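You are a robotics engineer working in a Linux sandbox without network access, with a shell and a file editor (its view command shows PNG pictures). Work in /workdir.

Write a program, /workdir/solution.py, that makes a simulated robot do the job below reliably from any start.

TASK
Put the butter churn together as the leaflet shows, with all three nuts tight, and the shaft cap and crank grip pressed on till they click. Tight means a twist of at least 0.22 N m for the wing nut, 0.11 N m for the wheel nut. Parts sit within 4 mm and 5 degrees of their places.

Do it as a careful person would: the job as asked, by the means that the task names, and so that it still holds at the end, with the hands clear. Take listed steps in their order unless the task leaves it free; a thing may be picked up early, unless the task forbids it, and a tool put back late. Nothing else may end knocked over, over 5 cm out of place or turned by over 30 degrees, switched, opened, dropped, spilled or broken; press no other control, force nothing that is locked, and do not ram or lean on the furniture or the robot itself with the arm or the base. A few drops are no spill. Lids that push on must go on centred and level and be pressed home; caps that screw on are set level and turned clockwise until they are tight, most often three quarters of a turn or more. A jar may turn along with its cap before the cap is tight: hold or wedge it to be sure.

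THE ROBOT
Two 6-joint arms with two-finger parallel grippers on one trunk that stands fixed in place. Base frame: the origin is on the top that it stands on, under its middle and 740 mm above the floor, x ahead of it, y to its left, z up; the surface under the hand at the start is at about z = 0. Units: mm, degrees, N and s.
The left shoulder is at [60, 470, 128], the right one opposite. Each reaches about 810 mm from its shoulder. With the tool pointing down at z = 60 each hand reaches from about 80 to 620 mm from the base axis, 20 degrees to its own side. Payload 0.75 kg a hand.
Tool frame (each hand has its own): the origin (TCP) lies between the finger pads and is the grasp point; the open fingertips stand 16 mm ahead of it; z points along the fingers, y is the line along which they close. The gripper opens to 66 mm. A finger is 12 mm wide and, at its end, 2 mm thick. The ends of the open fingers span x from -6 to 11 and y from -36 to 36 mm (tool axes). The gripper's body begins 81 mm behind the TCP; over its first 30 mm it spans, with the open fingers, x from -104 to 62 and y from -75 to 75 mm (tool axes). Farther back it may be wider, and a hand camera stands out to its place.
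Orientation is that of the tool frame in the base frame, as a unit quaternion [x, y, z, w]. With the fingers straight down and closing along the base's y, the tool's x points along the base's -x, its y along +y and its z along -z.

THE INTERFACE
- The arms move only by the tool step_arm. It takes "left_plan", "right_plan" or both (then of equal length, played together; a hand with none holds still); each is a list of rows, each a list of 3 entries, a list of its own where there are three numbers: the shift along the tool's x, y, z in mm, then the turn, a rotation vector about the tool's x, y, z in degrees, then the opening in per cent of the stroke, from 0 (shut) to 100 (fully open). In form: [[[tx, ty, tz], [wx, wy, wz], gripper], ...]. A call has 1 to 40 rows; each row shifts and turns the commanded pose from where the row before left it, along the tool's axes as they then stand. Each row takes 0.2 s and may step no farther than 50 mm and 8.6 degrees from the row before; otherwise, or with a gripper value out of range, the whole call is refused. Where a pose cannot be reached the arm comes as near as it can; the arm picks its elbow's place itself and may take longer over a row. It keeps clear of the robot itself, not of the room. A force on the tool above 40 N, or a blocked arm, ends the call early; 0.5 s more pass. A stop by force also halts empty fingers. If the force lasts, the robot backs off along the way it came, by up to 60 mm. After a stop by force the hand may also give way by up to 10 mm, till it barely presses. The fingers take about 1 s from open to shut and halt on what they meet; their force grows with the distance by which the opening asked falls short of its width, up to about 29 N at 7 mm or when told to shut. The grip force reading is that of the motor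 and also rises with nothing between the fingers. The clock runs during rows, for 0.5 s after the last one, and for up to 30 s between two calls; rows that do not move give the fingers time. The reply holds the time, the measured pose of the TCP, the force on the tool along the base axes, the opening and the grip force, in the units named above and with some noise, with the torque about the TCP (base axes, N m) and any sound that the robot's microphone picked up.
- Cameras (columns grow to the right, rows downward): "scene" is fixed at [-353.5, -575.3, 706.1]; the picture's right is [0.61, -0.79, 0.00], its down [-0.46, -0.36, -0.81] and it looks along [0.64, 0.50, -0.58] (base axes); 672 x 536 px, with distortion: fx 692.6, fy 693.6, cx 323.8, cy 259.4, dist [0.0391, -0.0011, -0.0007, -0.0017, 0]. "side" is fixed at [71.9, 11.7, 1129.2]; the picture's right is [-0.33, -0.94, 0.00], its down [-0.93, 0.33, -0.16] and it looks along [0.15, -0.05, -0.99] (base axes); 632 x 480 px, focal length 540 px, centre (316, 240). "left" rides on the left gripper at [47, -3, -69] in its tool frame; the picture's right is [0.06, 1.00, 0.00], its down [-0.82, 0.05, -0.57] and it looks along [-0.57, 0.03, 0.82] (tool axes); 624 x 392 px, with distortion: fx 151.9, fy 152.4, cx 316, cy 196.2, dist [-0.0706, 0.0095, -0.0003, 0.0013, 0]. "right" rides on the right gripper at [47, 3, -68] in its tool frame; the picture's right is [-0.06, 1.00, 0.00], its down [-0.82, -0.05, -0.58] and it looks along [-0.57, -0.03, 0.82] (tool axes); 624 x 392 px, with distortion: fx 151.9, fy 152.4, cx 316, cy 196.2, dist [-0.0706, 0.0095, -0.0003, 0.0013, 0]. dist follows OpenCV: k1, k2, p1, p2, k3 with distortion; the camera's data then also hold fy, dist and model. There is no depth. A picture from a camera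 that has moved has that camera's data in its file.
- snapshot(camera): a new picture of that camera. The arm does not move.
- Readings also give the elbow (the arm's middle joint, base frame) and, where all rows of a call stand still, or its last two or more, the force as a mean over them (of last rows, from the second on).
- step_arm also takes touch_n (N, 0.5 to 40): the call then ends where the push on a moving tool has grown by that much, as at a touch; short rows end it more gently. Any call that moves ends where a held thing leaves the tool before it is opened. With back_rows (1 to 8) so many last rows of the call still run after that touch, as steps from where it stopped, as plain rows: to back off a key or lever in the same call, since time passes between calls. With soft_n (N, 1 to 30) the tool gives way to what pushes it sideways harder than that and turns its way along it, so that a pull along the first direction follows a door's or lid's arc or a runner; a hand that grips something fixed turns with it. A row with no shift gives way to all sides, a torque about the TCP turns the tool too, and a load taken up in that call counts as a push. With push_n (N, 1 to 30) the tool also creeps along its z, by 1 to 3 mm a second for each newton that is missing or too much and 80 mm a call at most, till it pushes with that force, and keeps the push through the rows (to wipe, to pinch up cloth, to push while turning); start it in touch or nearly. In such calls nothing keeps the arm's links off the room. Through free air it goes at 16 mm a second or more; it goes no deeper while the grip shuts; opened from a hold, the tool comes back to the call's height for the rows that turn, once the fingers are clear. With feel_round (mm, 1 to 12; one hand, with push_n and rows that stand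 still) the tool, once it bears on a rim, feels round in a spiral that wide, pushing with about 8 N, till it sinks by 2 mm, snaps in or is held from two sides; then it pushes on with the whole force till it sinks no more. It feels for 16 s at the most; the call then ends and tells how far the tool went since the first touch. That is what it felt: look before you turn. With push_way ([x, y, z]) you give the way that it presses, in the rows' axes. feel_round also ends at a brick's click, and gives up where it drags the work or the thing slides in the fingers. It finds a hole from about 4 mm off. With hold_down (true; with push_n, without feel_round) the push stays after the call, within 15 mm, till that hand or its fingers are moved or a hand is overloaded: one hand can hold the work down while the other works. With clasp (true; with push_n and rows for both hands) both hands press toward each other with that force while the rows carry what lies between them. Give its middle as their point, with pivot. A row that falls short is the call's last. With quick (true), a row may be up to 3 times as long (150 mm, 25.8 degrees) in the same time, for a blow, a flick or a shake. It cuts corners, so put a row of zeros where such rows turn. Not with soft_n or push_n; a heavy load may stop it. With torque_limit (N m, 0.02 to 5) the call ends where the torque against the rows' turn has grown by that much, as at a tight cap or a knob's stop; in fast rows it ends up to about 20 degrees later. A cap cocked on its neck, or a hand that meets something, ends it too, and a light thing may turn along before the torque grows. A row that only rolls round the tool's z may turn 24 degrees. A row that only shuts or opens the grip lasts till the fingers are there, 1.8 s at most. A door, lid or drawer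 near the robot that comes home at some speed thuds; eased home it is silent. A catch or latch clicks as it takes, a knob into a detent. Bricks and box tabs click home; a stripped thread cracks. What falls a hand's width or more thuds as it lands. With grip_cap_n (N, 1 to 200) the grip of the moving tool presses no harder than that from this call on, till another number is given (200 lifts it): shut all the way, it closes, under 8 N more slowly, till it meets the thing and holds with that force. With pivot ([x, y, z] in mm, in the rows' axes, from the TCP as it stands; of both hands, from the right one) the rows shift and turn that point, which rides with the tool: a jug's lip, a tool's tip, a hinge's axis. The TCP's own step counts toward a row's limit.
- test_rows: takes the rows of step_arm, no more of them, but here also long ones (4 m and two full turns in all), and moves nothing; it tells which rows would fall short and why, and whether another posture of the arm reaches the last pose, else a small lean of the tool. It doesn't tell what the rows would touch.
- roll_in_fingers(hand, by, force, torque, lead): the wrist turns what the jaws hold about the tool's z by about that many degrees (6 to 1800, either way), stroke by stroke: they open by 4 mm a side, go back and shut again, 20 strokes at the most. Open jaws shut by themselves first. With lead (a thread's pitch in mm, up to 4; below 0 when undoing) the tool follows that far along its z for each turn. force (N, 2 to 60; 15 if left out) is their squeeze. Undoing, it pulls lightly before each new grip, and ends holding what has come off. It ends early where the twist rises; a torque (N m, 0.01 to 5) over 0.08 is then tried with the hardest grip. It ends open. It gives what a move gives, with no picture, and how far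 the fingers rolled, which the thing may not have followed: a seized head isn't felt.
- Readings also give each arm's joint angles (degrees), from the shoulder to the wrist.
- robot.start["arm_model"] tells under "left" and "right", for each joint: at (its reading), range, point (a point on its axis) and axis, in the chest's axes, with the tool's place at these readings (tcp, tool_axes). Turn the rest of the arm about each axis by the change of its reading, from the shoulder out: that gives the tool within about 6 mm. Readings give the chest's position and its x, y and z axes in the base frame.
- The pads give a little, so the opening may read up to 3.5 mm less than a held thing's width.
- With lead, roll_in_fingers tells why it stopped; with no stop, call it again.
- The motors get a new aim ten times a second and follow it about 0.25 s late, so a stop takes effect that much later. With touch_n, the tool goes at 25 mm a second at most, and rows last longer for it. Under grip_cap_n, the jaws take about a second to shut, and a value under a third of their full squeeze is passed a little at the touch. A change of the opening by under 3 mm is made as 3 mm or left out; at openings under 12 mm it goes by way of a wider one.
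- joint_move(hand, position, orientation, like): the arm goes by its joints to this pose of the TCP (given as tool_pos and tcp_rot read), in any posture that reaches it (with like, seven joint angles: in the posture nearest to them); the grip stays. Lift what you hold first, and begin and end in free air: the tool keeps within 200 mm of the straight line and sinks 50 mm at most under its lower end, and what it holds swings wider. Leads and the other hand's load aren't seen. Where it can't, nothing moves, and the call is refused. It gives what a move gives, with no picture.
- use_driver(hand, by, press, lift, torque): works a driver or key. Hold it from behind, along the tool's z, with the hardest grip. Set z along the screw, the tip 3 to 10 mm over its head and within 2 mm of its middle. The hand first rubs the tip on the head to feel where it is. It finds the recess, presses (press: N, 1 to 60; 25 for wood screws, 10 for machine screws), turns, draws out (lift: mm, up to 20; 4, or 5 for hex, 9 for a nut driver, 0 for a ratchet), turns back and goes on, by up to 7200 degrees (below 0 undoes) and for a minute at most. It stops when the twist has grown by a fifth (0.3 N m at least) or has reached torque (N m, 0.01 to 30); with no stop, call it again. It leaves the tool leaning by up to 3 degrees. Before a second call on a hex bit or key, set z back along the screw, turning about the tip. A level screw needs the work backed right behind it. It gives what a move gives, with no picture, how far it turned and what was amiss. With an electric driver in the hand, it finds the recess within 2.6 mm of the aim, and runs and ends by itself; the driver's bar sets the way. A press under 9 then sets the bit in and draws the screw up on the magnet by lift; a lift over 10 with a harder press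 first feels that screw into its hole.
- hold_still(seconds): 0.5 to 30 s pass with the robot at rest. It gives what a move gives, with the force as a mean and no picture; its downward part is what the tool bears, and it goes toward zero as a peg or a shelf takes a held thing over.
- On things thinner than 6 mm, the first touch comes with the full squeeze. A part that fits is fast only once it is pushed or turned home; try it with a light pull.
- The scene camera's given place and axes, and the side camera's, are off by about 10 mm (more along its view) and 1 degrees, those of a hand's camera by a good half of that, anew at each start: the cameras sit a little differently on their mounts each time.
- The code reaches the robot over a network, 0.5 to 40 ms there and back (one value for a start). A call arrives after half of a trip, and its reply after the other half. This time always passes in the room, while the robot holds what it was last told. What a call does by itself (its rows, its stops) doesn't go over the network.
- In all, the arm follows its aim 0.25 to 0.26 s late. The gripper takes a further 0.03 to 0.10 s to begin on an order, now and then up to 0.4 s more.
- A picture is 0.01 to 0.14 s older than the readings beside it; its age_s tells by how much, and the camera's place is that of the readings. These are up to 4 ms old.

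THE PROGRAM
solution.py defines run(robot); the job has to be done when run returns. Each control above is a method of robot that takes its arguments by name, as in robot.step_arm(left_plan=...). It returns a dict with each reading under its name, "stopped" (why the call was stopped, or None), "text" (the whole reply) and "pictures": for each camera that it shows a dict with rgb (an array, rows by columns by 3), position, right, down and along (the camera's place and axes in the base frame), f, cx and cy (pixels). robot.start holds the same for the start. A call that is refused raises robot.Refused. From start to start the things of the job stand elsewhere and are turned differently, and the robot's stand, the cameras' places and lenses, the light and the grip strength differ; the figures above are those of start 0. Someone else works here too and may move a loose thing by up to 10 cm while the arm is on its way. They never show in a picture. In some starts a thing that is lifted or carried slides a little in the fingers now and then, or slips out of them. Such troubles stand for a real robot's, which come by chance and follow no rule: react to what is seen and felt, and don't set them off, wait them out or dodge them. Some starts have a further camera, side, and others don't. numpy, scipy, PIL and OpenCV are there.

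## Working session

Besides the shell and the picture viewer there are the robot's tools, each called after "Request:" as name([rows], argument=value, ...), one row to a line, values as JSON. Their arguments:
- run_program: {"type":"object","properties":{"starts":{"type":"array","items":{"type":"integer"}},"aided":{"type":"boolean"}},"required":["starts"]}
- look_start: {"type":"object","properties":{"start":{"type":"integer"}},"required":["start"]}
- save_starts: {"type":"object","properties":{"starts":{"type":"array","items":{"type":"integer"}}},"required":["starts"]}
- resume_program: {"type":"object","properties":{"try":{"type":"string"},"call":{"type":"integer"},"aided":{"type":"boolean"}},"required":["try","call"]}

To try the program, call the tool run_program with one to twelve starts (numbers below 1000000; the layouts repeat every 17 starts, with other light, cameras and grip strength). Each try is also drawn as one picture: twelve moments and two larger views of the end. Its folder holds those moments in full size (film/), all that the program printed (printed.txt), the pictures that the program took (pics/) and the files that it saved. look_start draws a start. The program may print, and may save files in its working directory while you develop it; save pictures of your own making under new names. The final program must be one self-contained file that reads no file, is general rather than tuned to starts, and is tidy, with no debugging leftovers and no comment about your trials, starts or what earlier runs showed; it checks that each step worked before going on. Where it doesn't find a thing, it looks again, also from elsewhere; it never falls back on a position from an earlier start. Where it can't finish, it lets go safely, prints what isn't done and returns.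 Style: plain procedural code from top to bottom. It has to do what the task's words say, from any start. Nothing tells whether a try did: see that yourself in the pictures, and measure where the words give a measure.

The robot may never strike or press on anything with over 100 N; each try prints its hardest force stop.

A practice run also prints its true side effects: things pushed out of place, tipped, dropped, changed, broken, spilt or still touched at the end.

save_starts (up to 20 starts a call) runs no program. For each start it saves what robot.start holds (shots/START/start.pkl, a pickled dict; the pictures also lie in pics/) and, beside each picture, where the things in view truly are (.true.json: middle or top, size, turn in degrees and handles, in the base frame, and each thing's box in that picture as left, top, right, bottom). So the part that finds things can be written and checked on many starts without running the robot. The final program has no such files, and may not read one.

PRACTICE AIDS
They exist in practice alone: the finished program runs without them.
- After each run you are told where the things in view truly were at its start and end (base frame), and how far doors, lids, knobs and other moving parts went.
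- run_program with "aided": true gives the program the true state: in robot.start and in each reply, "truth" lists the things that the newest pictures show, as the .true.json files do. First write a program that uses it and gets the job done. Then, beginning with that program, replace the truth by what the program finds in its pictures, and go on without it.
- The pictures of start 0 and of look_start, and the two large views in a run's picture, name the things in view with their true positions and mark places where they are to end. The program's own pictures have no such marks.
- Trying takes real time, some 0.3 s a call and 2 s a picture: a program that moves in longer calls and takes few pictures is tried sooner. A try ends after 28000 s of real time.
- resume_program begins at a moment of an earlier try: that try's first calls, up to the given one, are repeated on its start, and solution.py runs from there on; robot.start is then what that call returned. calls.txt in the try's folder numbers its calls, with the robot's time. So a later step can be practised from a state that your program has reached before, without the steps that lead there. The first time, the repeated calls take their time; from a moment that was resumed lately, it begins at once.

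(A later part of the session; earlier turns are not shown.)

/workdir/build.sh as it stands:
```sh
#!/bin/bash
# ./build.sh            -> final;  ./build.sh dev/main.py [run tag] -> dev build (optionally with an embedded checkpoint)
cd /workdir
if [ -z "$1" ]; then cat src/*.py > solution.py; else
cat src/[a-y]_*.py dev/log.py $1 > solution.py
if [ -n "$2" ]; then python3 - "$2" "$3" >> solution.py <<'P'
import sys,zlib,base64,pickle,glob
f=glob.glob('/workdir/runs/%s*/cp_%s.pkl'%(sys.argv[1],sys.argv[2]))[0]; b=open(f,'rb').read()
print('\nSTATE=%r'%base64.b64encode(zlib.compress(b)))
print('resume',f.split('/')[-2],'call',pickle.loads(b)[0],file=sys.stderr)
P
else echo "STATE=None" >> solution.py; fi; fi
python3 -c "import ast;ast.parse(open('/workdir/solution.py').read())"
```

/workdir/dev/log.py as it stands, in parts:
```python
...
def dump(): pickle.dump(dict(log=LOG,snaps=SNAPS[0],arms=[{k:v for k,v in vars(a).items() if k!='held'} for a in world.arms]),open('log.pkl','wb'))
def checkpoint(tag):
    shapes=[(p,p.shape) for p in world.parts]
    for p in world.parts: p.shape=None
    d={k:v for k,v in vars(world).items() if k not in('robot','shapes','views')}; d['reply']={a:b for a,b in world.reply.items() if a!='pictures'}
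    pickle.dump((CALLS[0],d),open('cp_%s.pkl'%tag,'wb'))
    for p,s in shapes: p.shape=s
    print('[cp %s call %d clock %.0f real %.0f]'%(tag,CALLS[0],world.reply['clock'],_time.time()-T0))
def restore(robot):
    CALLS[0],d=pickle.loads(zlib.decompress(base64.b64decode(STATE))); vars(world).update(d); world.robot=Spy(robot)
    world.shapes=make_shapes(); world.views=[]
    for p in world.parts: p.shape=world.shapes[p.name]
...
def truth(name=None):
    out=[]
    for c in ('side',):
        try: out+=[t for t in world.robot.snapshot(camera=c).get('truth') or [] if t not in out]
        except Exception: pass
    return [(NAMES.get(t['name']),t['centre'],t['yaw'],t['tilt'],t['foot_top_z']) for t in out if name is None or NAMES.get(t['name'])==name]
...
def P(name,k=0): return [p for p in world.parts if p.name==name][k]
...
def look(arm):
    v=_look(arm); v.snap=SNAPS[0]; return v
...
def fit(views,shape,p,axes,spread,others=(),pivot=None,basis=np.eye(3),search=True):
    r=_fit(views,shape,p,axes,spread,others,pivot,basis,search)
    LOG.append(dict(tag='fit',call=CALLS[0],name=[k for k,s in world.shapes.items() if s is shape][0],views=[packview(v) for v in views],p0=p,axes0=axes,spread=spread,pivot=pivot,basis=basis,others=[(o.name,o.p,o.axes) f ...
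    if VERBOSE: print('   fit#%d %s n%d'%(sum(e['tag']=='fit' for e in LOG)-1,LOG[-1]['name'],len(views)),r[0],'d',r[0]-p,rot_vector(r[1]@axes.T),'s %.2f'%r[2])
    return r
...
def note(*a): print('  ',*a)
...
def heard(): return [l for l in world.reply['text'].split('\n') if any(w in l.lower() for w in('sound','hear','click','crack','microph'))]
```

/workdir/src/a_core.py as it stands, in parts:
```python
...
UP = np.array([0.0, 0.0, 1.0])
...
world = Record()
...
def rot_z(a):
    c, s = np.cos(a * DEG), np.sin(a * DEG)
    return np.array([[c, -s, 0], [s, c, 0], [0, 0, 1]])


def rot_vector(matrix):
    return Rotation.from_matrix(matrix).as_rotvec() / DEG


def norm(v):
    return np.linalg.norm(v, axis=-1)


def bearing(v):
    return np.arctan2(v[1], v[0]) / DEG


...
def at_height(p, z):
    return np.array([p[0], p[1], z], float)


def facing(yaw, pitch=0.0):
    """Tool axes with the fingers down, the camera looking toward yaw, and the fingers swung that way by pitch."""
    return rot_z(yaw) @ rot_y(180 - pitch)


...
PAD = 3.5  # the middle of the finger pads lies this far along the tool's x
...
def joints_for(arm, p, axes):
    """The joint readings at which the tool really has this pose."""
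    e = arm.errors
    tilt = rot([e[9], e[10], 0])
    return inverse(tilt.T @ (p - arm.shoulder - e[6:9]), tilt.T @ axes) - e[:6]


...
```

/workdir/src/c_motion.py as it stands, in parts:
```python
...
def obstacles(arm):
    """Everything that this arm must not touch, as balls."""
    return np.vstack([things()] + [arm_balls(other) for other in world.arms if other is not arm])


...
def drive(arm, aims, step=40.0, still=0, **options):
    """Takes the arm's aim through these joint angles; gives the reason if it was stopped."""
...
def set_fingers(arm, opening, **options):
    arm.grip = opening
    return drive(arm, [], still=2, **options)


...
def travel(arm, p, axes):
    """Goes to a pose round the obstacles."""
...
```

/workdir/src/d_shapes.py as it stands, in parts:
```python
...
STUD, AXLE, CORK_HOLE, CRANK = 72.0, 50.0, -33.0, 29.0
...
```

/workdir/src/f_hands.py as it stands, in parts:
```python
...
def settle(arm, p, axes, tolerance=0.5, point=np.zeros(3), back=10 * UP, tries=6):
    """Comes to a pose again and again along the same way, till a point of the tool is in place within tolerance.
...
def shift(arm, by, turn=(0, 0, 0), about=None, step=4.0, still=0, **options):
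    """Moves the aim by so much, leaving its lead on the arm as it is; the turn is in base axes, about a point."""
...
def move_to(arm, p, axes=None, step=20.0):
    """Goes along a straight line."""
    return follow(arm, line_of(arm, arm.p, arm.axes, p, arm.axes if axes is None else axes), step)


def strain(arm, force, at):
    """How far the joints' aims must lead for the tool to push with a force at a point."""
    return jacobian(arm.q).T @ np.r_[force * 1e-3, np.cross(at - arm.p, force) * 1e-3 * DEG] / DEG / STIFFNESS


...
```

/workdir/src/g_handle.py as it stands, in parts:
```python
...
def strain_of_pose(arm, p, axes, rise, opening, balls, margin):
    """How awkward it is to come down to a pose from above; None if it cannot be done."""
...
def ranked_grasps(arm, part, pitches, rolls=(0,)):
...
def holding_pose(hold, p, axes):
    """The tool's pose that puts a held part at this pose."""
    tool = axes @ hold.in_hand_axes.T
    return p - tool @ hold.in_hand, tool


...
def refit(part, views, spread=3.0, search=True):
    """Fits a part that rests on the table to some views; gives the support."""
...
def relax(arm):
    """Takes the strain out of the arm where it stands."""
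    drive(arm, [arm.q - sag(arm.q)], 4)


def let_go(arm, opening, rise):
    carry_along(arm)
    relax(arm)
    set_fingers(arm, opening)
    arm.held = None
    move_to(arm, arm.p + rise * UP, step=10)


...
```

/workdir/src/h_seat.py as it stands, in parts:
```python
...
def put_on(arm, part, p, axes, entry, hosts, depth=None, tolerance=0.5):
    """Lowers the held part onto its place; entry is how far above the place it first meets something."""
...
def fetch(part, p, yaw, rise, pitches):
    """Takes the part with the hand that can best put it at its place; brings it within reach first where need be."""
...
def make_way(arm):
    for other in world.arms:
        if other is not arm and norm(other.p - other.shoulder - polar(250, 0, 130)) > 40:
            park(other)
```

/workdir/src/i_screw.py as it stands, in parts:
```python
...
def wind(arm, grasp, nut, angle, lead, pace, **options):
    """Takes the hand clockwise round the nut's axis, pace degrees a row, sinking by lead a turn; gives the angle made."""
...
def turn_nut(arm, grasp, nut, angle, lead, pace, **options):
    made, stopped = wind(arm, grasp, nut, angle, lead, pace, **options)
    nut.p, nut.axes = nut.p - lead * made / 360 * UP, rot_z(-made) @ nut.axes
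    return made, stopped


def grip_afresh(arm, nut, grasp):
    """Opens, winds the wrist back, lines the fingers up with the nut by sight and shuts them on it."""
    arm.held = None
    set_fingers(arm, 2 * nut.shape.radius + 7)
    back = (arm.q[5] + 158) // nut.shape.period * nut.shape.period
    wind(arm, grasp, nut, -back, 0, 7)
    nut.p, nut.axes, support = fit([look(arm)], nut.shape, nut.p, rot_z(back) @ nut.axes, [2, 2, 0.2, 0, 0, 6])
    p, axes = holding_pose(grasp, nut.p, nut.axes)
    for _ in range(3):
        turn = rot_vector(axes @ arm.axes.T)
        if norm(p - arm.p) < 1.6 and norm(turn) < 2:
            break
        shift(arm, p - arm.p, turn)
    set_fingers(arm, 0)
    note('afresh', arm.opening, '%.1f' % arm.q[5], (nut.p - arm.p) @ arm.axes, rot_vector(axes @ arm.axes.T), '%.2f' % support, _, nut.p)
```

Request:
resume_program(try="025_start9", call=734, aided=true)

```text
start 9: the program ran to its end; ended at 1190 s after 79 calls; force stops 0; side effects: ch wing2 is still touched; picture: runs/027_start9/film.png
truly, at the start (base frame, mm): churn base middle [330.0, 13.0, 74.0], turned -93.0 degrees; churn jar middle [329.0, 239.0, 56.0], turned -6.0 degrees; churn shaft middle [450.0, 180.0, 83.0], turned -90.0 degrees; churn paddle middle [545.0, 288.0, 15.0], turned -66.0 degrees; churn paddle middle [499.0, 448.0, 15.0], turned 19.0 degrees; seal ring middle [338.0, 422.0, 7.0], turned 133.0 degrees; churn lid middle [302.0, -211.0, 28.0], turned -90.0 degrees; small pinion middle [418.0, -346.0, 8.0], turned 45.0 degrees; spacer bush middle [430.0, -228.0, 6.0], turned 157.0 degrees; crank wheel middle [609.0, -457.0, 14.0], turned 40.0 degrees; cork stopper middle [221.0, 174.0, 13.0], turned 16.0 degrees; wing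 nut middle [448.0, -28.0, 8.0], turned 122.0 degrees; wing nut middle [511.0, -425.0, 8.0], turned 8.0 degrees; shaft cap middle [200.0, 292.0, 8.0], turned -69.0 degrees; wheel nut middle [593.0, -309.0, 11.0], turned -77.0 degrees; crank grip middle [130.0, -68.0, 10.0], turned 177.0 degrees
truly, at the end (base frame, mm): churn base middle [328.0, 75.0, 74.0], turned -107.0 degrees; churn jar middle [327.0, 73.0, 66.0], turned -89.0 degrees; churn shaft middle [328.0, 74.0, 96.0], turned -116.0 degrees; churn paddle middle [327.0, 74.0, 62.0], turned 65.0 degrees; churn paddle middle [327.0, 74.0, 92.0], turned -116.0 degrees; seal ring middle [327.0, 72.0, 118.0], turned 63.0 degrees; churn lid middle [332.0, 73.0, 153.0], turned -107.0 degrees; small pinion middle [418.0, -346.0, 8.0], turned 45.0 degrees; spacer bush middle [430.0, -228.0, 6.0], turned 157.0 degrees; crank wheel middle [609.0, -457.0, 14.0], turned 40.0 degrees; cork stopper middle [221.0, 174.0, 13.0], turned 16.0 degrees; wing nut middle [349.0, 144.0, 150.0], turned 102.0 degrees; wing nut middle [306.0, 6.0, 149.0], turned -158.0 degrees; shaft cap middle [200.0, 292.0, 8.0], turned -69.0 degrees; wheel nut middle [593.0, -309.0, 11.0], turned -77.0 degrees; crank grip middle [130.0, -68.0, 10.0], turned 177.0 degrees
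14.1 [] [([312.0, 63.0, 74.0], -78.0), ([297.0, 133.0, 150.0], 132.0), ([327.0, -8.0, 149.0], -64.0)]
   -27.3 1.44 [ 0.13 -0.1   0.3 ] 14.3 [] 
   -24.2 1.33 [ 0.13 -0.17  0.31] 14.5 [] 
   -21.2 1.26 [ 0.1  -0.11  0.32] 14.5 [] 
   -18.4 1.42 [ 0.22 -0.11  0.35] 14.7 [] [([312.0, 63.0, 74.0], -78.0), ([297.0, 133.0, 150.0], 132.0), ([327.0, -8.0, 149.0], -68.0)]
   -15.3 1.30 [ 0.18 -0.23  0.37] 14.7 [] 
   -12.3 1.34 [-0.14 -0.08  0.4 ] 14.7 [] 
   -9.5 1.53 [-0.06 -0.1   0.44] 14.7 [] 
   -6.6 1.55 [ 0.25 -0.13  0.52] 14.7 [] [([312.0, 63.0, 74.0], -78.0), ([297.0, 133.0, 150.0], 132.0), ([327.0, -8.0, 149.0], -78.0)]
   -3.9 1.88 [ 0.06 -0.07  0.64] 14.7 [] 
   -1.1 2.02 [-0.18 -0.08  0.65] 14.9 [] 
   2.2 1.75 [ 0.24 -0.2   0.67] 14.9 [] 
   4.8 2.14 [ 0.27 -0.24  0.7 ] 14.9 [] [([312.0, 63.0, 74.0], -78.0), ([297.0, 133.0, 150.0], 132.0), ([327.0, -8.0, 149.0], -89.0)]
   7.4 2.45 [ 0.28 -0.25  0.7 ] 14.9 [] 
   10.9 1.96 [ 0.25 -0.19  0.74] 14.9 [] 
   13.3 2.57 [ 0.19 -0.13  0.85] 15.1 [] 
   16.5 2.35 [ 0.38 -0.33  0.87] 15.1 [] [([310.0, 64.0, 74.0], -79.0), ([297.0, 134.0, 150.0], 130.0), ([324.0, -7.0, 149.0], -100.0)]
   19.5 2.34 [-0.09 -0.08  0.87] 15.1 [] 
   22.2 2.64 [ 0.04 -0.31  0.92] 15.1 [] 
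   25.2 2.55 [ 0.09 -0.04  0.95] 15.1 [] 
   28.1 2.63 [ 0.17 -0.24  1.07] 15.3 [] [([308.0, 65.0, 74.0], -81.0), ([297.0, 137.0, 150.0], 128.0), ([319.0, -6.0, 149.0], -110.0)]
   31.1 2.68 [ 0.19 -0.14  1.03] 15.3 [] 
   34.2 2.56 [ 0.05 -0.14  1.05] 15.3 [] 
   36.8 2.92 [-0.09 -0.07  1.12] 15.5 [] 
   40.0 2.71 [-0.03 -0.12  1.04] 15.5 [] [([306.0, 69.0, 74.0], -85.0), ([300.0, 141.0, 150.0], 124.0), ([312.0, -3.0, 149.0], -121.0)]
   42.8 2.88 [-0.02 -0.27  1.19] 15.5 [] 
   45.7 2.98 [-0.21 -0.14  1.1 ] 15.5 [] 
   48.7 2.96 [-0.11 -0.28  1.27] 15.8 [] 
   51.4 3.28 [-0.26 -0.12  1.26] 15.8 [] [([308.0, 72.0, 74.0], -88.0), ([305.0, 144.0, 150.0], 122.0), ([311.0, 0.0, 149.0], -132.0)]
   54.1 3.49 [-0.1  -0.25  1.38] 15.8 [] 
   57.4 3.18 [-0.14 -0.16  1.31] 16.0 [] 
   60.5 3.07 [ 0.09 -0.44  1.24] 16.0 [] 
   63.5 3.08 [ 0.   -0.39  1.2 ] 16.0 [] [([314.0, 75.0, 74.0], -95.0), ([320.0, 146.0, 150.0], 115.0), ([309.0, 3.0, 149.0], -143.0)]
   66.7 2.93 [-0.27  0.02  1.26] 16.2 [] 
   69.6 2.99 [-0.42  0.16  1.22] 16.2 [] 
   72.9 2.72 [ 0.06 -0.37  1.06] 16.2 [] 
   75.5 3.03 [-0.06 -0.26  1.15] 16.2 [] [([325.0, 75.0, 74.0], -105.0), ([343.0, 145.0, 150.0], 105.0), ([307.0, 5.0, 149.0], -155.0)]
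   78.6 2.96 [-0.15 -0.08  1.12] 16.2 []
```

```bash
cd /workdir; head -28 runs/027_start9/printed.txt | cut -c1-200
```

```text
   afresh 14.7 -68.3 [ 3.71 -0.52 16.56] [ 0.26 -0.27 -0.03] 0.53 2 [328.94  -6.79 138.22]
   -65.6 0.90 [-0.01  0.08  0.2 ] 14.7 [] [([313.0, 64.0, 74.0], -77.0), ([297.0, 134.0, 150.0], 132.0), ([329.0, -7.0, 149.0], -52.0)]
   -63.2 1.47 [-0.04 -0.04  0.14] 14.7 [] 
   -59.8 1.04 [ 0.16 -0.18  0.14] 14.7 [] 
   -56.9 1.13 [ 0.2  -0.14  0.08] 14.5 [] 
   -53.3 0.56 [ 0.19 -0.18  0.05] 14.3 [] [([313.0, 64.0, 74.0], -77.0), ([297.0, 134.0, 150.0], 132.0), ([329.0, -7.0, 149.0], -52.0)]
   -50.6 0.84 [ 0.21 -0.15 -0.01] 14.1 [] 
   -48.0 1.19 [ 0.19 -0.15  0.13] 13.9 [] 
   -45.1 1.34 [ 0.22 -0.21  0.18] 13.9 [] 
   -42.2 1.38 [ 0.25 -0.2   0.21] 14.1 [] [([312.0, 63.0, 74.0], -78.0), ([297.0, 133.0, 150.0], 132.0), ([328.0, -7.0, 149.0], -54.0)]
   -39.0 1.18 [ 0.   -0.1   0.25] 14.1 [] 
   -36.3 1.45 [ 0.09 -0.05  0.25] 14.1 [] 
   -33.0 1.19 [ 0.1  -0.06  0.3 ] 14.1 [] 
   -30.3 1.43 [ 0.09 -0.16  0.32] 14.1 [] [([312.0, 63.0, 74.0], -78.0), ([297.0, 133.0, 150.0], 132.0), ([327.0, -8.0, 149.0], -64.0)]
   -27.3 1.44 [ 0.13 -0.1   0.3 ] 14.3 [] 
   -24.2 1.33 [ 0.13 -0.17  0.31] 14.5 [] 
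   -21.2 1.26 [ 0.1  -0.11  0.32] 14.5 [] 
   -18.4 1.42 [ 0.22 -0.11  0.35] 14.7 [] [([312.0, 63.0, 74.0], -78.0), ([297.0, 133.0, 150.0], 132.0), ([327.0, -8.0, 149.0], -68.0)]
   -15.3 1.30 [ 0.18 -0.23  0.37] 14.7 [] 
   -12.3 1.34 [-0.14 -0.08  0.4 ] 14.7 [] 
   -9.5 1.53 [-0.06 -0.1   0.44] 14.7 [] 
   -6.6 1.55 [ 0.25 -0.13  0.52] 14.7 [] [([312.0, 63.0, 74.0], -78.0), ([297.0, 133.0, 150.0], 132.0), ([327.0, -8.0, 149.0], -78.0)]
   -3.9 1.88 [ 0.06 -0.07  0.64] 14.7 [] 
   -1.1 2.02 [-0.18 -0.08  0.65] 14.9 [] 
   2.2 1.75 [ 0.24 -0.2   0.67] 14.9 [] 
   4.8 2.14 [ 0.27 -0.24  0.7 ] 14.9 [] [([312.0, 63.0, 74.0], -78.0), ([297.0, 133.0, 150.0], 132.0), ([327.0, -8.0, 149.0], -89.0)]
   7.4 2.45 [ 0.28 -0.25  0.7 ] 14.9 [] 
   10.9 1.96 [ 0.25 -0.19  0.74] 14.9 [] 
```

```bash
cd /workdir
python3 - <<'E'
s=open('src/i_screw.py').read()
s=s[:s.index('def grip_afresh')]
s+='''def close_on_nut(arm, nut, grasp):
    """Lines the open fingers up with a nut on its thread, by sight, and shuts them on it."""
    nut.p, nut.axes, support = fit([look(arm)], nut.shape, nut.p, nut.axes, [2, 2, 0.2, 0, 0, min(nut.shape.period / 3, 35)])
    p, axes = holding_pose(grasp, nut.p, nut.axes)
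    for _ in range(3):
        turn = rot_vector(axes @ arm.axes.T)
        if norm(p - arm.p) < 1.7 and norm(turn) < 4:
            break
        shift(arm, p - arm.p, turn, still=int(norm(turn) > 8))
    set_fingers(arm, 0)
    note('afresh', arm.opening, '%.1f' % arm.q[5], (nut.p - arm.p) @ arm.axes, rot_vector(axes @ arm.axes.T), '%.2f' % support, _, nut.p)


def grip_afresh(arm, nut, grasp):
    set_fingers(arm, 2 * nut.shape.radius + 7)
    back = (arm.q[5] + 150) // nut.shape.period * nut.shape.period
    wind(arm, grasp, nut, -back, 0, 7)
    nut.axes = rot_z(back) @ nut.axes
    close_on_nut(arm, nut, grasp)


def twist(arm):
    return world.reply[arm.name + "_moment"][2]


def screw(arm, nut, grasp, lead, most, tight):
    """Turns a nut on by so many degrees at most; tells whether the twist has grown by tight."""
    total, idle = 0, [0.14]
    while total < most - 10:
        if arm.q[5] > 110:
            grip_afresh(arm, nut, grasp)
        made, stopped = turn_nut(arm, grasp, nut, min(150 - arm.q[5], most - total), lead, 7 if total < 1400 else 4.8,
                                 torque_limit=0.5 * tight)
        total += made
        note('stroke %.0f' % total, stopped, twist(arm))
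        if not stopped:
            idle.append(twist(arm))
            continue
        for _ in range(30):
            if arm.q[5] > 160:
                grip_afresh(arm, nut, grasp)
            turn_nut(arm, grasp, nut, 4, lead, 4)
            note('  ', twist(arm), arm.opening)
            if twist(arm) > np.median(idle) + tight:
                return True
    return False


def reach_for_nut(arm, nut):
    grasp = min(ranked_grasps(arm, nut, [0]), key=lambda grasp: joints_for(arm, grasp.p, grasp.axes)[5])
    set_fingers(arm, 2 * nut.shape.radius + 7)
    travel(arm, grasp.p + 30 * UP, grasp.axes)
    move_to(arm, grasp.p, grasp.axes, 8)
    close_on_nut(arm, nut, grasp)
    return grasp


def leave_nut(arm, nut):
    relax(arm)
    set_fingers(arm, 2 * nut.shape.radius + 7)
    move_to(arm, arm.p + 40 * UP)


def press(arm, at, force, pitch=0):
    """Presses down on a point with the shut fingertips; tells how high they ended and what was heard."""
    set_fingers(arm, 0)
    balls = obstacles(arm)
    poses = [(at - axes @ [PAD, 0, 16], axes) for yaw in range(0, 360, 15) for axes in [facing(yaw, pitch)]]
    costs = [strain_of_pose(arm, p + 14 * UP, axes, 10, 0, balls, -5) for p, axes in poses]
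    p, axes = min((cost + 0.1 * norm(rot_vector(axes @ arm.axes.T)), n, p, axes)
                  for n, (cost, (p, axes)) in enumerate(zip(costs, poses)) if cost is not None)[2:]
    travel(arm, p + 16 * UP, axes)
    settle(arm, p + 6 * UP, axes, 1.0, tries=3)
    shift(arm, -7 * UP)
    for share in np.arange(1, 7) / 6:
        drive(arm, [arm.aim + strain(arm, -force / 6 * UP, at)], still=2)
        note('press %.0f' % (share * force), arm.p - p, arm.force, heard())
    relax(arm)
    move_to(arm, p + 25 * UP, axes, 8)
'''
open('src/i_screw.py','w').write(s)
E
cat > dev/m13.py <<'E'
PIT=(0,15,-15,30,-30)
def follow_lid(V,sp=3):
    d=P('lid'); p0,A0=d.p,d.axes; s=refit(d,V,sp); T=d.axes@A0.T
    for q in world.parts:
        if q is not d and q.name!='wing nut' and norm((q.p-p0)[:2])<80: q.p=d.p+T@(q.p-p0); q.axes=T@q.axes
    note('lid',d.p,bearing(d.axes[:,0]),s)
def run(robot):
  try:
    restore(robot); L,R=world.arms; rb=world.robot; arm=R
    b=P("base"); d=P('lid'); n=P('wing nut',1); s=P('shaft'); R.held=None
    leave_nut(R,n); g=reach_for_nut(R,n); note(screw(R,n,g,1.25,900,.45)); leave_nut(R,n)
    make_way(L); n=P('wing nut',0); g=reach_for_nut(L,n); note(screw(L,n,g,1.25,900,.45)); leave_nut(L,n)
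    follow_lid([look(L)],4); note([t for t in truth() if t[0] in('base','wing nut','lid','shaft')]); checkpoint('nuts')
    c=P('cork'); seat=d.p+d.axes@[0,CORK_HOLE,3]
    arm,g,A=fetch(c,seat,0,30,PIT); put_on(arm,c,seat,A,11,[d],depth=-3,tolerance=.5); let_go(arm,g.opening,30); note(truth('cork'))
    checkpoint('cork_on')
    press(arm,at_height(seat,c.p[2]+25.3),24); note(truth('cork')); c.p=seat
    checkpoint('cork')
  finally: dump()
VERBOSE=False
E
./build.sh dev/m13.py 025 nut_snug
```

```text
resume 025_start9 call 734
```

Request:
resume_program(try="025_start9", call=734, aided=true)

```text
start 9: the program ran to its end; ended at 1317 s after 130 calls; force stops 0; side effects: none; picture: runs/028_start9/film.png
truly, at the start (base frame, mm): churn base middle [330.0, 13.0, 74.0], turned -93.0 degrees; churn jar middle [329.0, 239.0, 56.0], turned -6.0 degrees; churn shaft middle [450.0, 180.0, 83.0], turned -90.0 degrees; churn paddle middle [545.0, 288.0, 15.0], turned -66.0 degrees; churn paddle middle [499.0, 448.0, 15.0], turned 19.0 degrees; seal ring middle [338.0, 422.0, 7.0], turned 133.0 degrees; churn lid middle [302.0, -211.0, 28.0], turned -90.0 degrees; small pinion middle [418.0, -346.0, 8.0], turned 45.0 degrees; spacer bush middle [430.0, -228.0, 6.0], turned 157.0 degrees; crank wheel middle [609.0, -457.0, 14.0], turned 40.0 degrees; cork stopper middle [221.0, 174.0, 13.0], turned 16.0 degrees; wing nut middle [448.0, -28.0, 8.0], turned 122.0 degrees; wing nut middle [511.0, -425.0, 8.0], turned 8.0 degrees; shaft cap middle [200.0, 292.0, 8.0], turned -69.0 degrees; wheel nut middle [593.0, -309.0, 11.0], turned -77.0 degrees; crank grip middle [130.0, -68.0, 10.0], turned 177.0 degrees
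truly, at the end (base frame, mm): churn base middle [313.0, 63.0, 74.0], turned -77.0 degrees; churn jar middle [313.0, 62.0, 66.0], turned -59.0 degrees; churn shaft middle [313.0, 63.0, 96.0], turned -87.0 degrees; churn paddle middle [313.0, 62.0, 62.0], turned 94.0 degrees; churn paddle middle [313.0, 63.0, 92.0], turned -87.0 degrees; seal ring middle [314.0, 61.0, 118.0], turned 92.0 degrees; churn lid middle [317.0, 64.0, 152.0], turned -77.0 degrees; small pinion middle [418.0, -346.0, 8.0], turned 45.0 degrees; spacer bush middle [430.0, -228.0, 6.0], turned 157.0 degrees; crank wheel middle [609.0, -457.0, 14.0], turned 40.0 degrees; cork stopper middle [282.0, 56.0, 140.0], turned -151.0 degrees; wing nut middle [297.0, 134.0, 149.0], turned -178.0 degrees; wing nut middle [328.0, -7.0, 149.0], turned -83.0 degrees; shaft cap middle [200.0, 292.0, 8.0], turned -69.0 degrees; wheel nut middle [593.0, -309.0, 11.0], turned -77.0 degrees; crank grip middle [130.0, -68.0, 10.0], turned 177.0 degrees
.1
      0.35 14.3
      0.4 14.5
      0.41 14.7
      0.45 14.7
      0.47 14.7
      0.54 14.9
      0.63 14.9
   True
   afresh 14.7 -1.8 [ 3.4  -0.23 19.95] [-0.23 -0.22  0.37] 0.53 1 [297.9  133.7  139.27]
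   stroke 151 None 0.23
   afresh 14.7 -55.6 [ 4.35 -0.52 19.48] [-0.29 -0.22 -0.34] 0.63 2 [298.   133.72 138.74]
   stroke 245 stopped in row 15 (left hand): the torque grew by the amount asked; the commanded pose is now the measured one -0.09
      0.29 14.1
      0.33 14.1
      0.3 14.1
      0.31 14.1
      0.27 14.1
      0.26 14.1
      0.29 14.1
      0.29 14.1
      0.33 14.1
      0.31 14.1
      0.31 14.1
      0.28 14.1
      0.32 14.1
      0.28 14.1
      0.28 14.1
      0.3 14.1
      0.33 14.1
      0.37 14.1
      0.41 14.1
      0.43 14.1
      0.4 14.3
      0.36 14.5
      0.33 14.5
      0.4 14.5
      0.29 14.7
      0.45 14.7
      0.39 14.7
      0.41 14.7
      0.46 14.7
      0.44 14.7
   afresh 14.1 -30.5 [ 2.76 -0.83 20.99] [-0.07 -0.3  -0.23] 0.35 1 [298.13 133.45 137.99]
   stroke 255 stopped in row 3 (left hand): the torque grew by the amount asked; the commanded pose is now the measured one -0.11
      0.42 14.7
      0.54 14.7
      1.13 15.3
   True
   lid [314.43  63.72 125.13] -77.50630631628889 0.7123789842531506
   [('base', [313.0, 63.0, 74.0], -77.0, 0, [0.0, 148.0]), ('shaft', [313.0, 63.0, 96.0], -87.0, 1, [17.0, 175.0]), ('lid', [317.0, 64.0, 152.0], -77.0, 0, [125.0, 180.0]), ('wing nut', [297.0, 134.0, 149.0], -179.0, 0, [139.0, 159.0]), ('wing nut', [328.0, -7.0, 149.0], -83.0, 0, [139.0, 159.0])]
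[cp nuts call 825 clock 1254 real 131]
   fetch cork left 0
   at grasp [0.02 0.93 0.42]
   opening 24.1 33.1
   gauge [-0.28  0.05 -0.27] miss [ 0.12  0.36 -1.29] part [-0.16  0.41 14.71] [('cork', [282.0, 56.0, 156.0], -151.0, 1, [143.0, 169.0])]
   entered [-0.52  0.25  4.8 ] 11 [ 2.4 -4.4  2.3]
   down [-0.2   0.3  -0.69] [ 2.9 -3.8  4.9] [('cork', [282.0, 56.0, 141.0], -151.0, 0, [127.0, 154.0])]
   [('cork', [282.0, 56.0, 140.0], -151.0, 0, [127.0, 153.0])]
[cp cork_on call 851 clock 1300 real 154]
   press 4 [-0.55 -0.18  0.12] [-0.2  0.3  4.4] []
   press 8 [-0.64 -0.21  0.09] [ 2.8 -3.7 10.3] []
   press 12 [-0.62 -0.24  0.16] [ 0.5 -2.3 12.3] []
   press 16 [-0.7  -0.28  0.06] [-0.1 -0.2 15.1] []
   press 20 [-0.7  -0.31  0.11] [ 1.1 -4.  20.6] []
   press 24 [-0.68 -0.35  0.11] [-0.9 -1.4 22.5] []
   [('cork', [282.0, 56.0, 140.0], -151.0, 0, [127.0, 153.0])]
[cp cork call 864 clock 1317 real 166]
```

```bash
cd /workdir; cat runs/028_start9/printed.txt | cut -c1-200 | paste -sd'|' | sed 's/|  */|/g' | cut -c1-3000
```

```text
   afresh 14.7 110.9 [ 4.12  0.82 17.99] [ 0.33 -0.19 -0.08] 0.57 2 [329.42  -6.87 138.2 ]|afresh 14.7 -68.2 [ 4.5   0.02 24.72] [-0.63  0.28 -0.21] 0.57 2 [328.8   -6.66 138.22]|stroke 33 stopped in row 6 (right hand): the torque grew by the amount asked; the commanded pose is now the measured one -0.06|0.26 14.1|0.29 14.1|0.35 14.3|0.4 14.5|0.41 14.7|0.45 14.7|0.47 14.7|0.54 14.9|0.63 14.9|True|afresh 14.7 -1.8 [ 3.4  -0.23 19.95] [-0.23 -0.22  0.37] 0.53 1 [297.9  133.7  139.27]|stroke 151 None 0.23|afresh 14.7 -55.6 [ 4.35 -0.52 19.48] [-0.29 -0.22 -0.34] 0.63 2 [298.   133.72 138.74]|stroke 245 stopped in row 15 (left hand): the torque grew by the amount asked; the commanded pose is now the measured one -0.09|0.29 14.1|0.33 14.1|0.3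 14.1|0.31 14.1|0.27 14.1|0.26 14.1|0.29 14.1|0.29 14.1|0.33 14.1|0.31 14.1|0.31 14.1|0.28 14.1|0.32 14.1|0.28 14.1|0.28 14.1|0.3 14.1|0.33 14.1|0.37 14.1|0.41 14.1|0.43 14.1|0.4 14.3|0.36 14.5|0.33 14.5|0.4 14.5|0.29 14.7|0.45 14.7|0.39 14.7|0.41 14.7|0.46 14.7|0.44 14.7|afresh 14.1 -30.5 [ 2.76 -0.83 20.99] [-0.07 -0.3  -0.23] 0.35 1 [298.13 133.45 137.99]|stroke 255 stopped in row 3 (left hand): the torque grew by the amount asked; the commanded pose is now the measured one -0.11|0.42 14.7|0.54 14.7|1.13 15.3|True|lid [314.43  63.72 125.13] -77.50630631628889 0.7123789842531506|[('base', [313.0, 63.0, 74.0], -77.0, 0, [0.0, 148.0]), ('shaft', [313.0, 63.0, 96.0], -87.0, 1, [17.0, 175.0]), ('lid', [317.0, 64.0, 152.0], -77.0, 0, [125.0, 180.0]), ('wing nut', [297.0, 134.0,|[cp nuts call 825 clock 1254 real 131]|fetch cork left 0|at grasp [0.02 0.93 0.42]|opening 24.1 33.1|gauge [-0.28  0.05 -0.27] miss [ 0.12  0.36 -1.29] part [-0.16  0.41 14.71] [('cork', [282.0, 56.0, 156.0], -151.0, 1, [143.0, 169.0])]|entered [-0.52  0.25  4.8 ] 11 [ 2.4 -4.4  2.3]|down [-0.2   0.3  -0.69] [ 2.9 -3.8  4.9] [('cork', [282.0, 56.0, 141.0], -151.0, 0, [127.0, 154.0])]|[('cork', [282.0, 56.0, 140.0], -151.0, 0, [127.0, 153.0])]|[cp cork_on call 851 clock 1300 real 154]|press 4 [-0.55 -0.18  0.12] [-0.2  0.3  4.4] []|press 8 [-0.64 -0.21  0.09] [ 2.8 -3.7 10.3] []|press 12 [-0.62 -0.24  0.16] [ 0.5 -2.3 12.3] []|press 16 [-0.7  -0.28  0.06] [-0.1 -0.2 15.1] []|press 20 [-0.7  -0.31  0.11] [ 1.1 -4.  20.6] []|press 24 [-0.68 -0.35  0.11] [-0.9 -1.4 22.5] []|[('cork', [282.0, 56.0, 140.0], -151.0, 0, [127.0, 153.0])]|[cp cork call 864 clock 1317 real 166]
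```

```bash
cd /workdir && ls && wc -l src/*.py dev/*.py && cat build.sh
```

```text
build.sh
dev
pics
runs
shots
solution.py
src
start0
tab.py
   213 src/a_core.py
   106 src/b_calib.py
   230 src/c_motion.py
   162 src/d_shapes.py
   140 src/e_fit.py
    93 src/f_hands.py
   250 src/g_handle.py
   114 src/h_seat.py
    97 src/i_screw.py
    11 dev/an1.py
    53 dev/an2.py
     9 dev/an3.py
    22 dev/arm.py
    43 dev/base0.py
    19 dev/cam.py
    47 dev/dims.py
    14 dev/kin.py
    17 dev/leaf.py
    77 dev/log.py
    10 dev/m1.py
    15 dev/m10.py
    24 dev/m11.py
    13 dev/m12.py
    20 dev/m13.py
    18 dev/m2.py
    18 dev/m3.py
    12 dev/m4.py
    14 dev/m5.py
    16 dev/m6.py
    16 dev/m7.py
    12 dev/m8.py
    18 dev/m9.py
    61 dev/main_close.py
     9 dev/mont.py
    53 dev/off.py
     5 dev/sf.py
   139 dev/sfm.py
    18 dev/t1.py
     4 dev/t10.py
    18 dev/t11.py
    19 dev/t12.py
     7 dev/t13.py
    14 dev/t14.py
     8 dev/t15.py
     8 dev/t16.py
    14 dev/t17.py
    10 dev/t18.py
    22 dev/t19.py
    12 dev/t2.py
    13 dev/t20.py
    12 dev/t3.py
     9 dev/t4.py
    10 dev/t5.py
    20 dev/t6.py
    10 dev/t7.py
     5 dev/t8.py
     6 dev/t9.py
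  2429 total
#!/bin/bash
# ./build.sh            -> final;  ./build.sh dev/main.py [run tag] -> dev build (optionally with an embedded checkpoint)
cd /workdir
if [ -z "$1" ]; then cat src/*.py > solution.py; else
cat src/[a-y]_*.py dev/log.py $1 > solution.py
if [ -n "$2" ]; then python3 - "$2" "$3" >> solution.py <<'P'
import sys,zlib,base64,pickle,glob
f=glob.glob('/workdir/runs/%s*/cp_%s.pkl'%(sys.argv[1],sys.argv[2]))[0]; b=open(f,'rb').read()
print('\nSTATE=%r'%base64.b64encode(zlib.compress(b)))
print('resume',f.split('/')[-2],'call',pickle.loads(b)[0],file=sys.stderr)
P
else echo "STATE=None" >> solution.py; fi; fi
python3 -c "import ast;ast.parse(open('/workdir/solution.py').read())"
```

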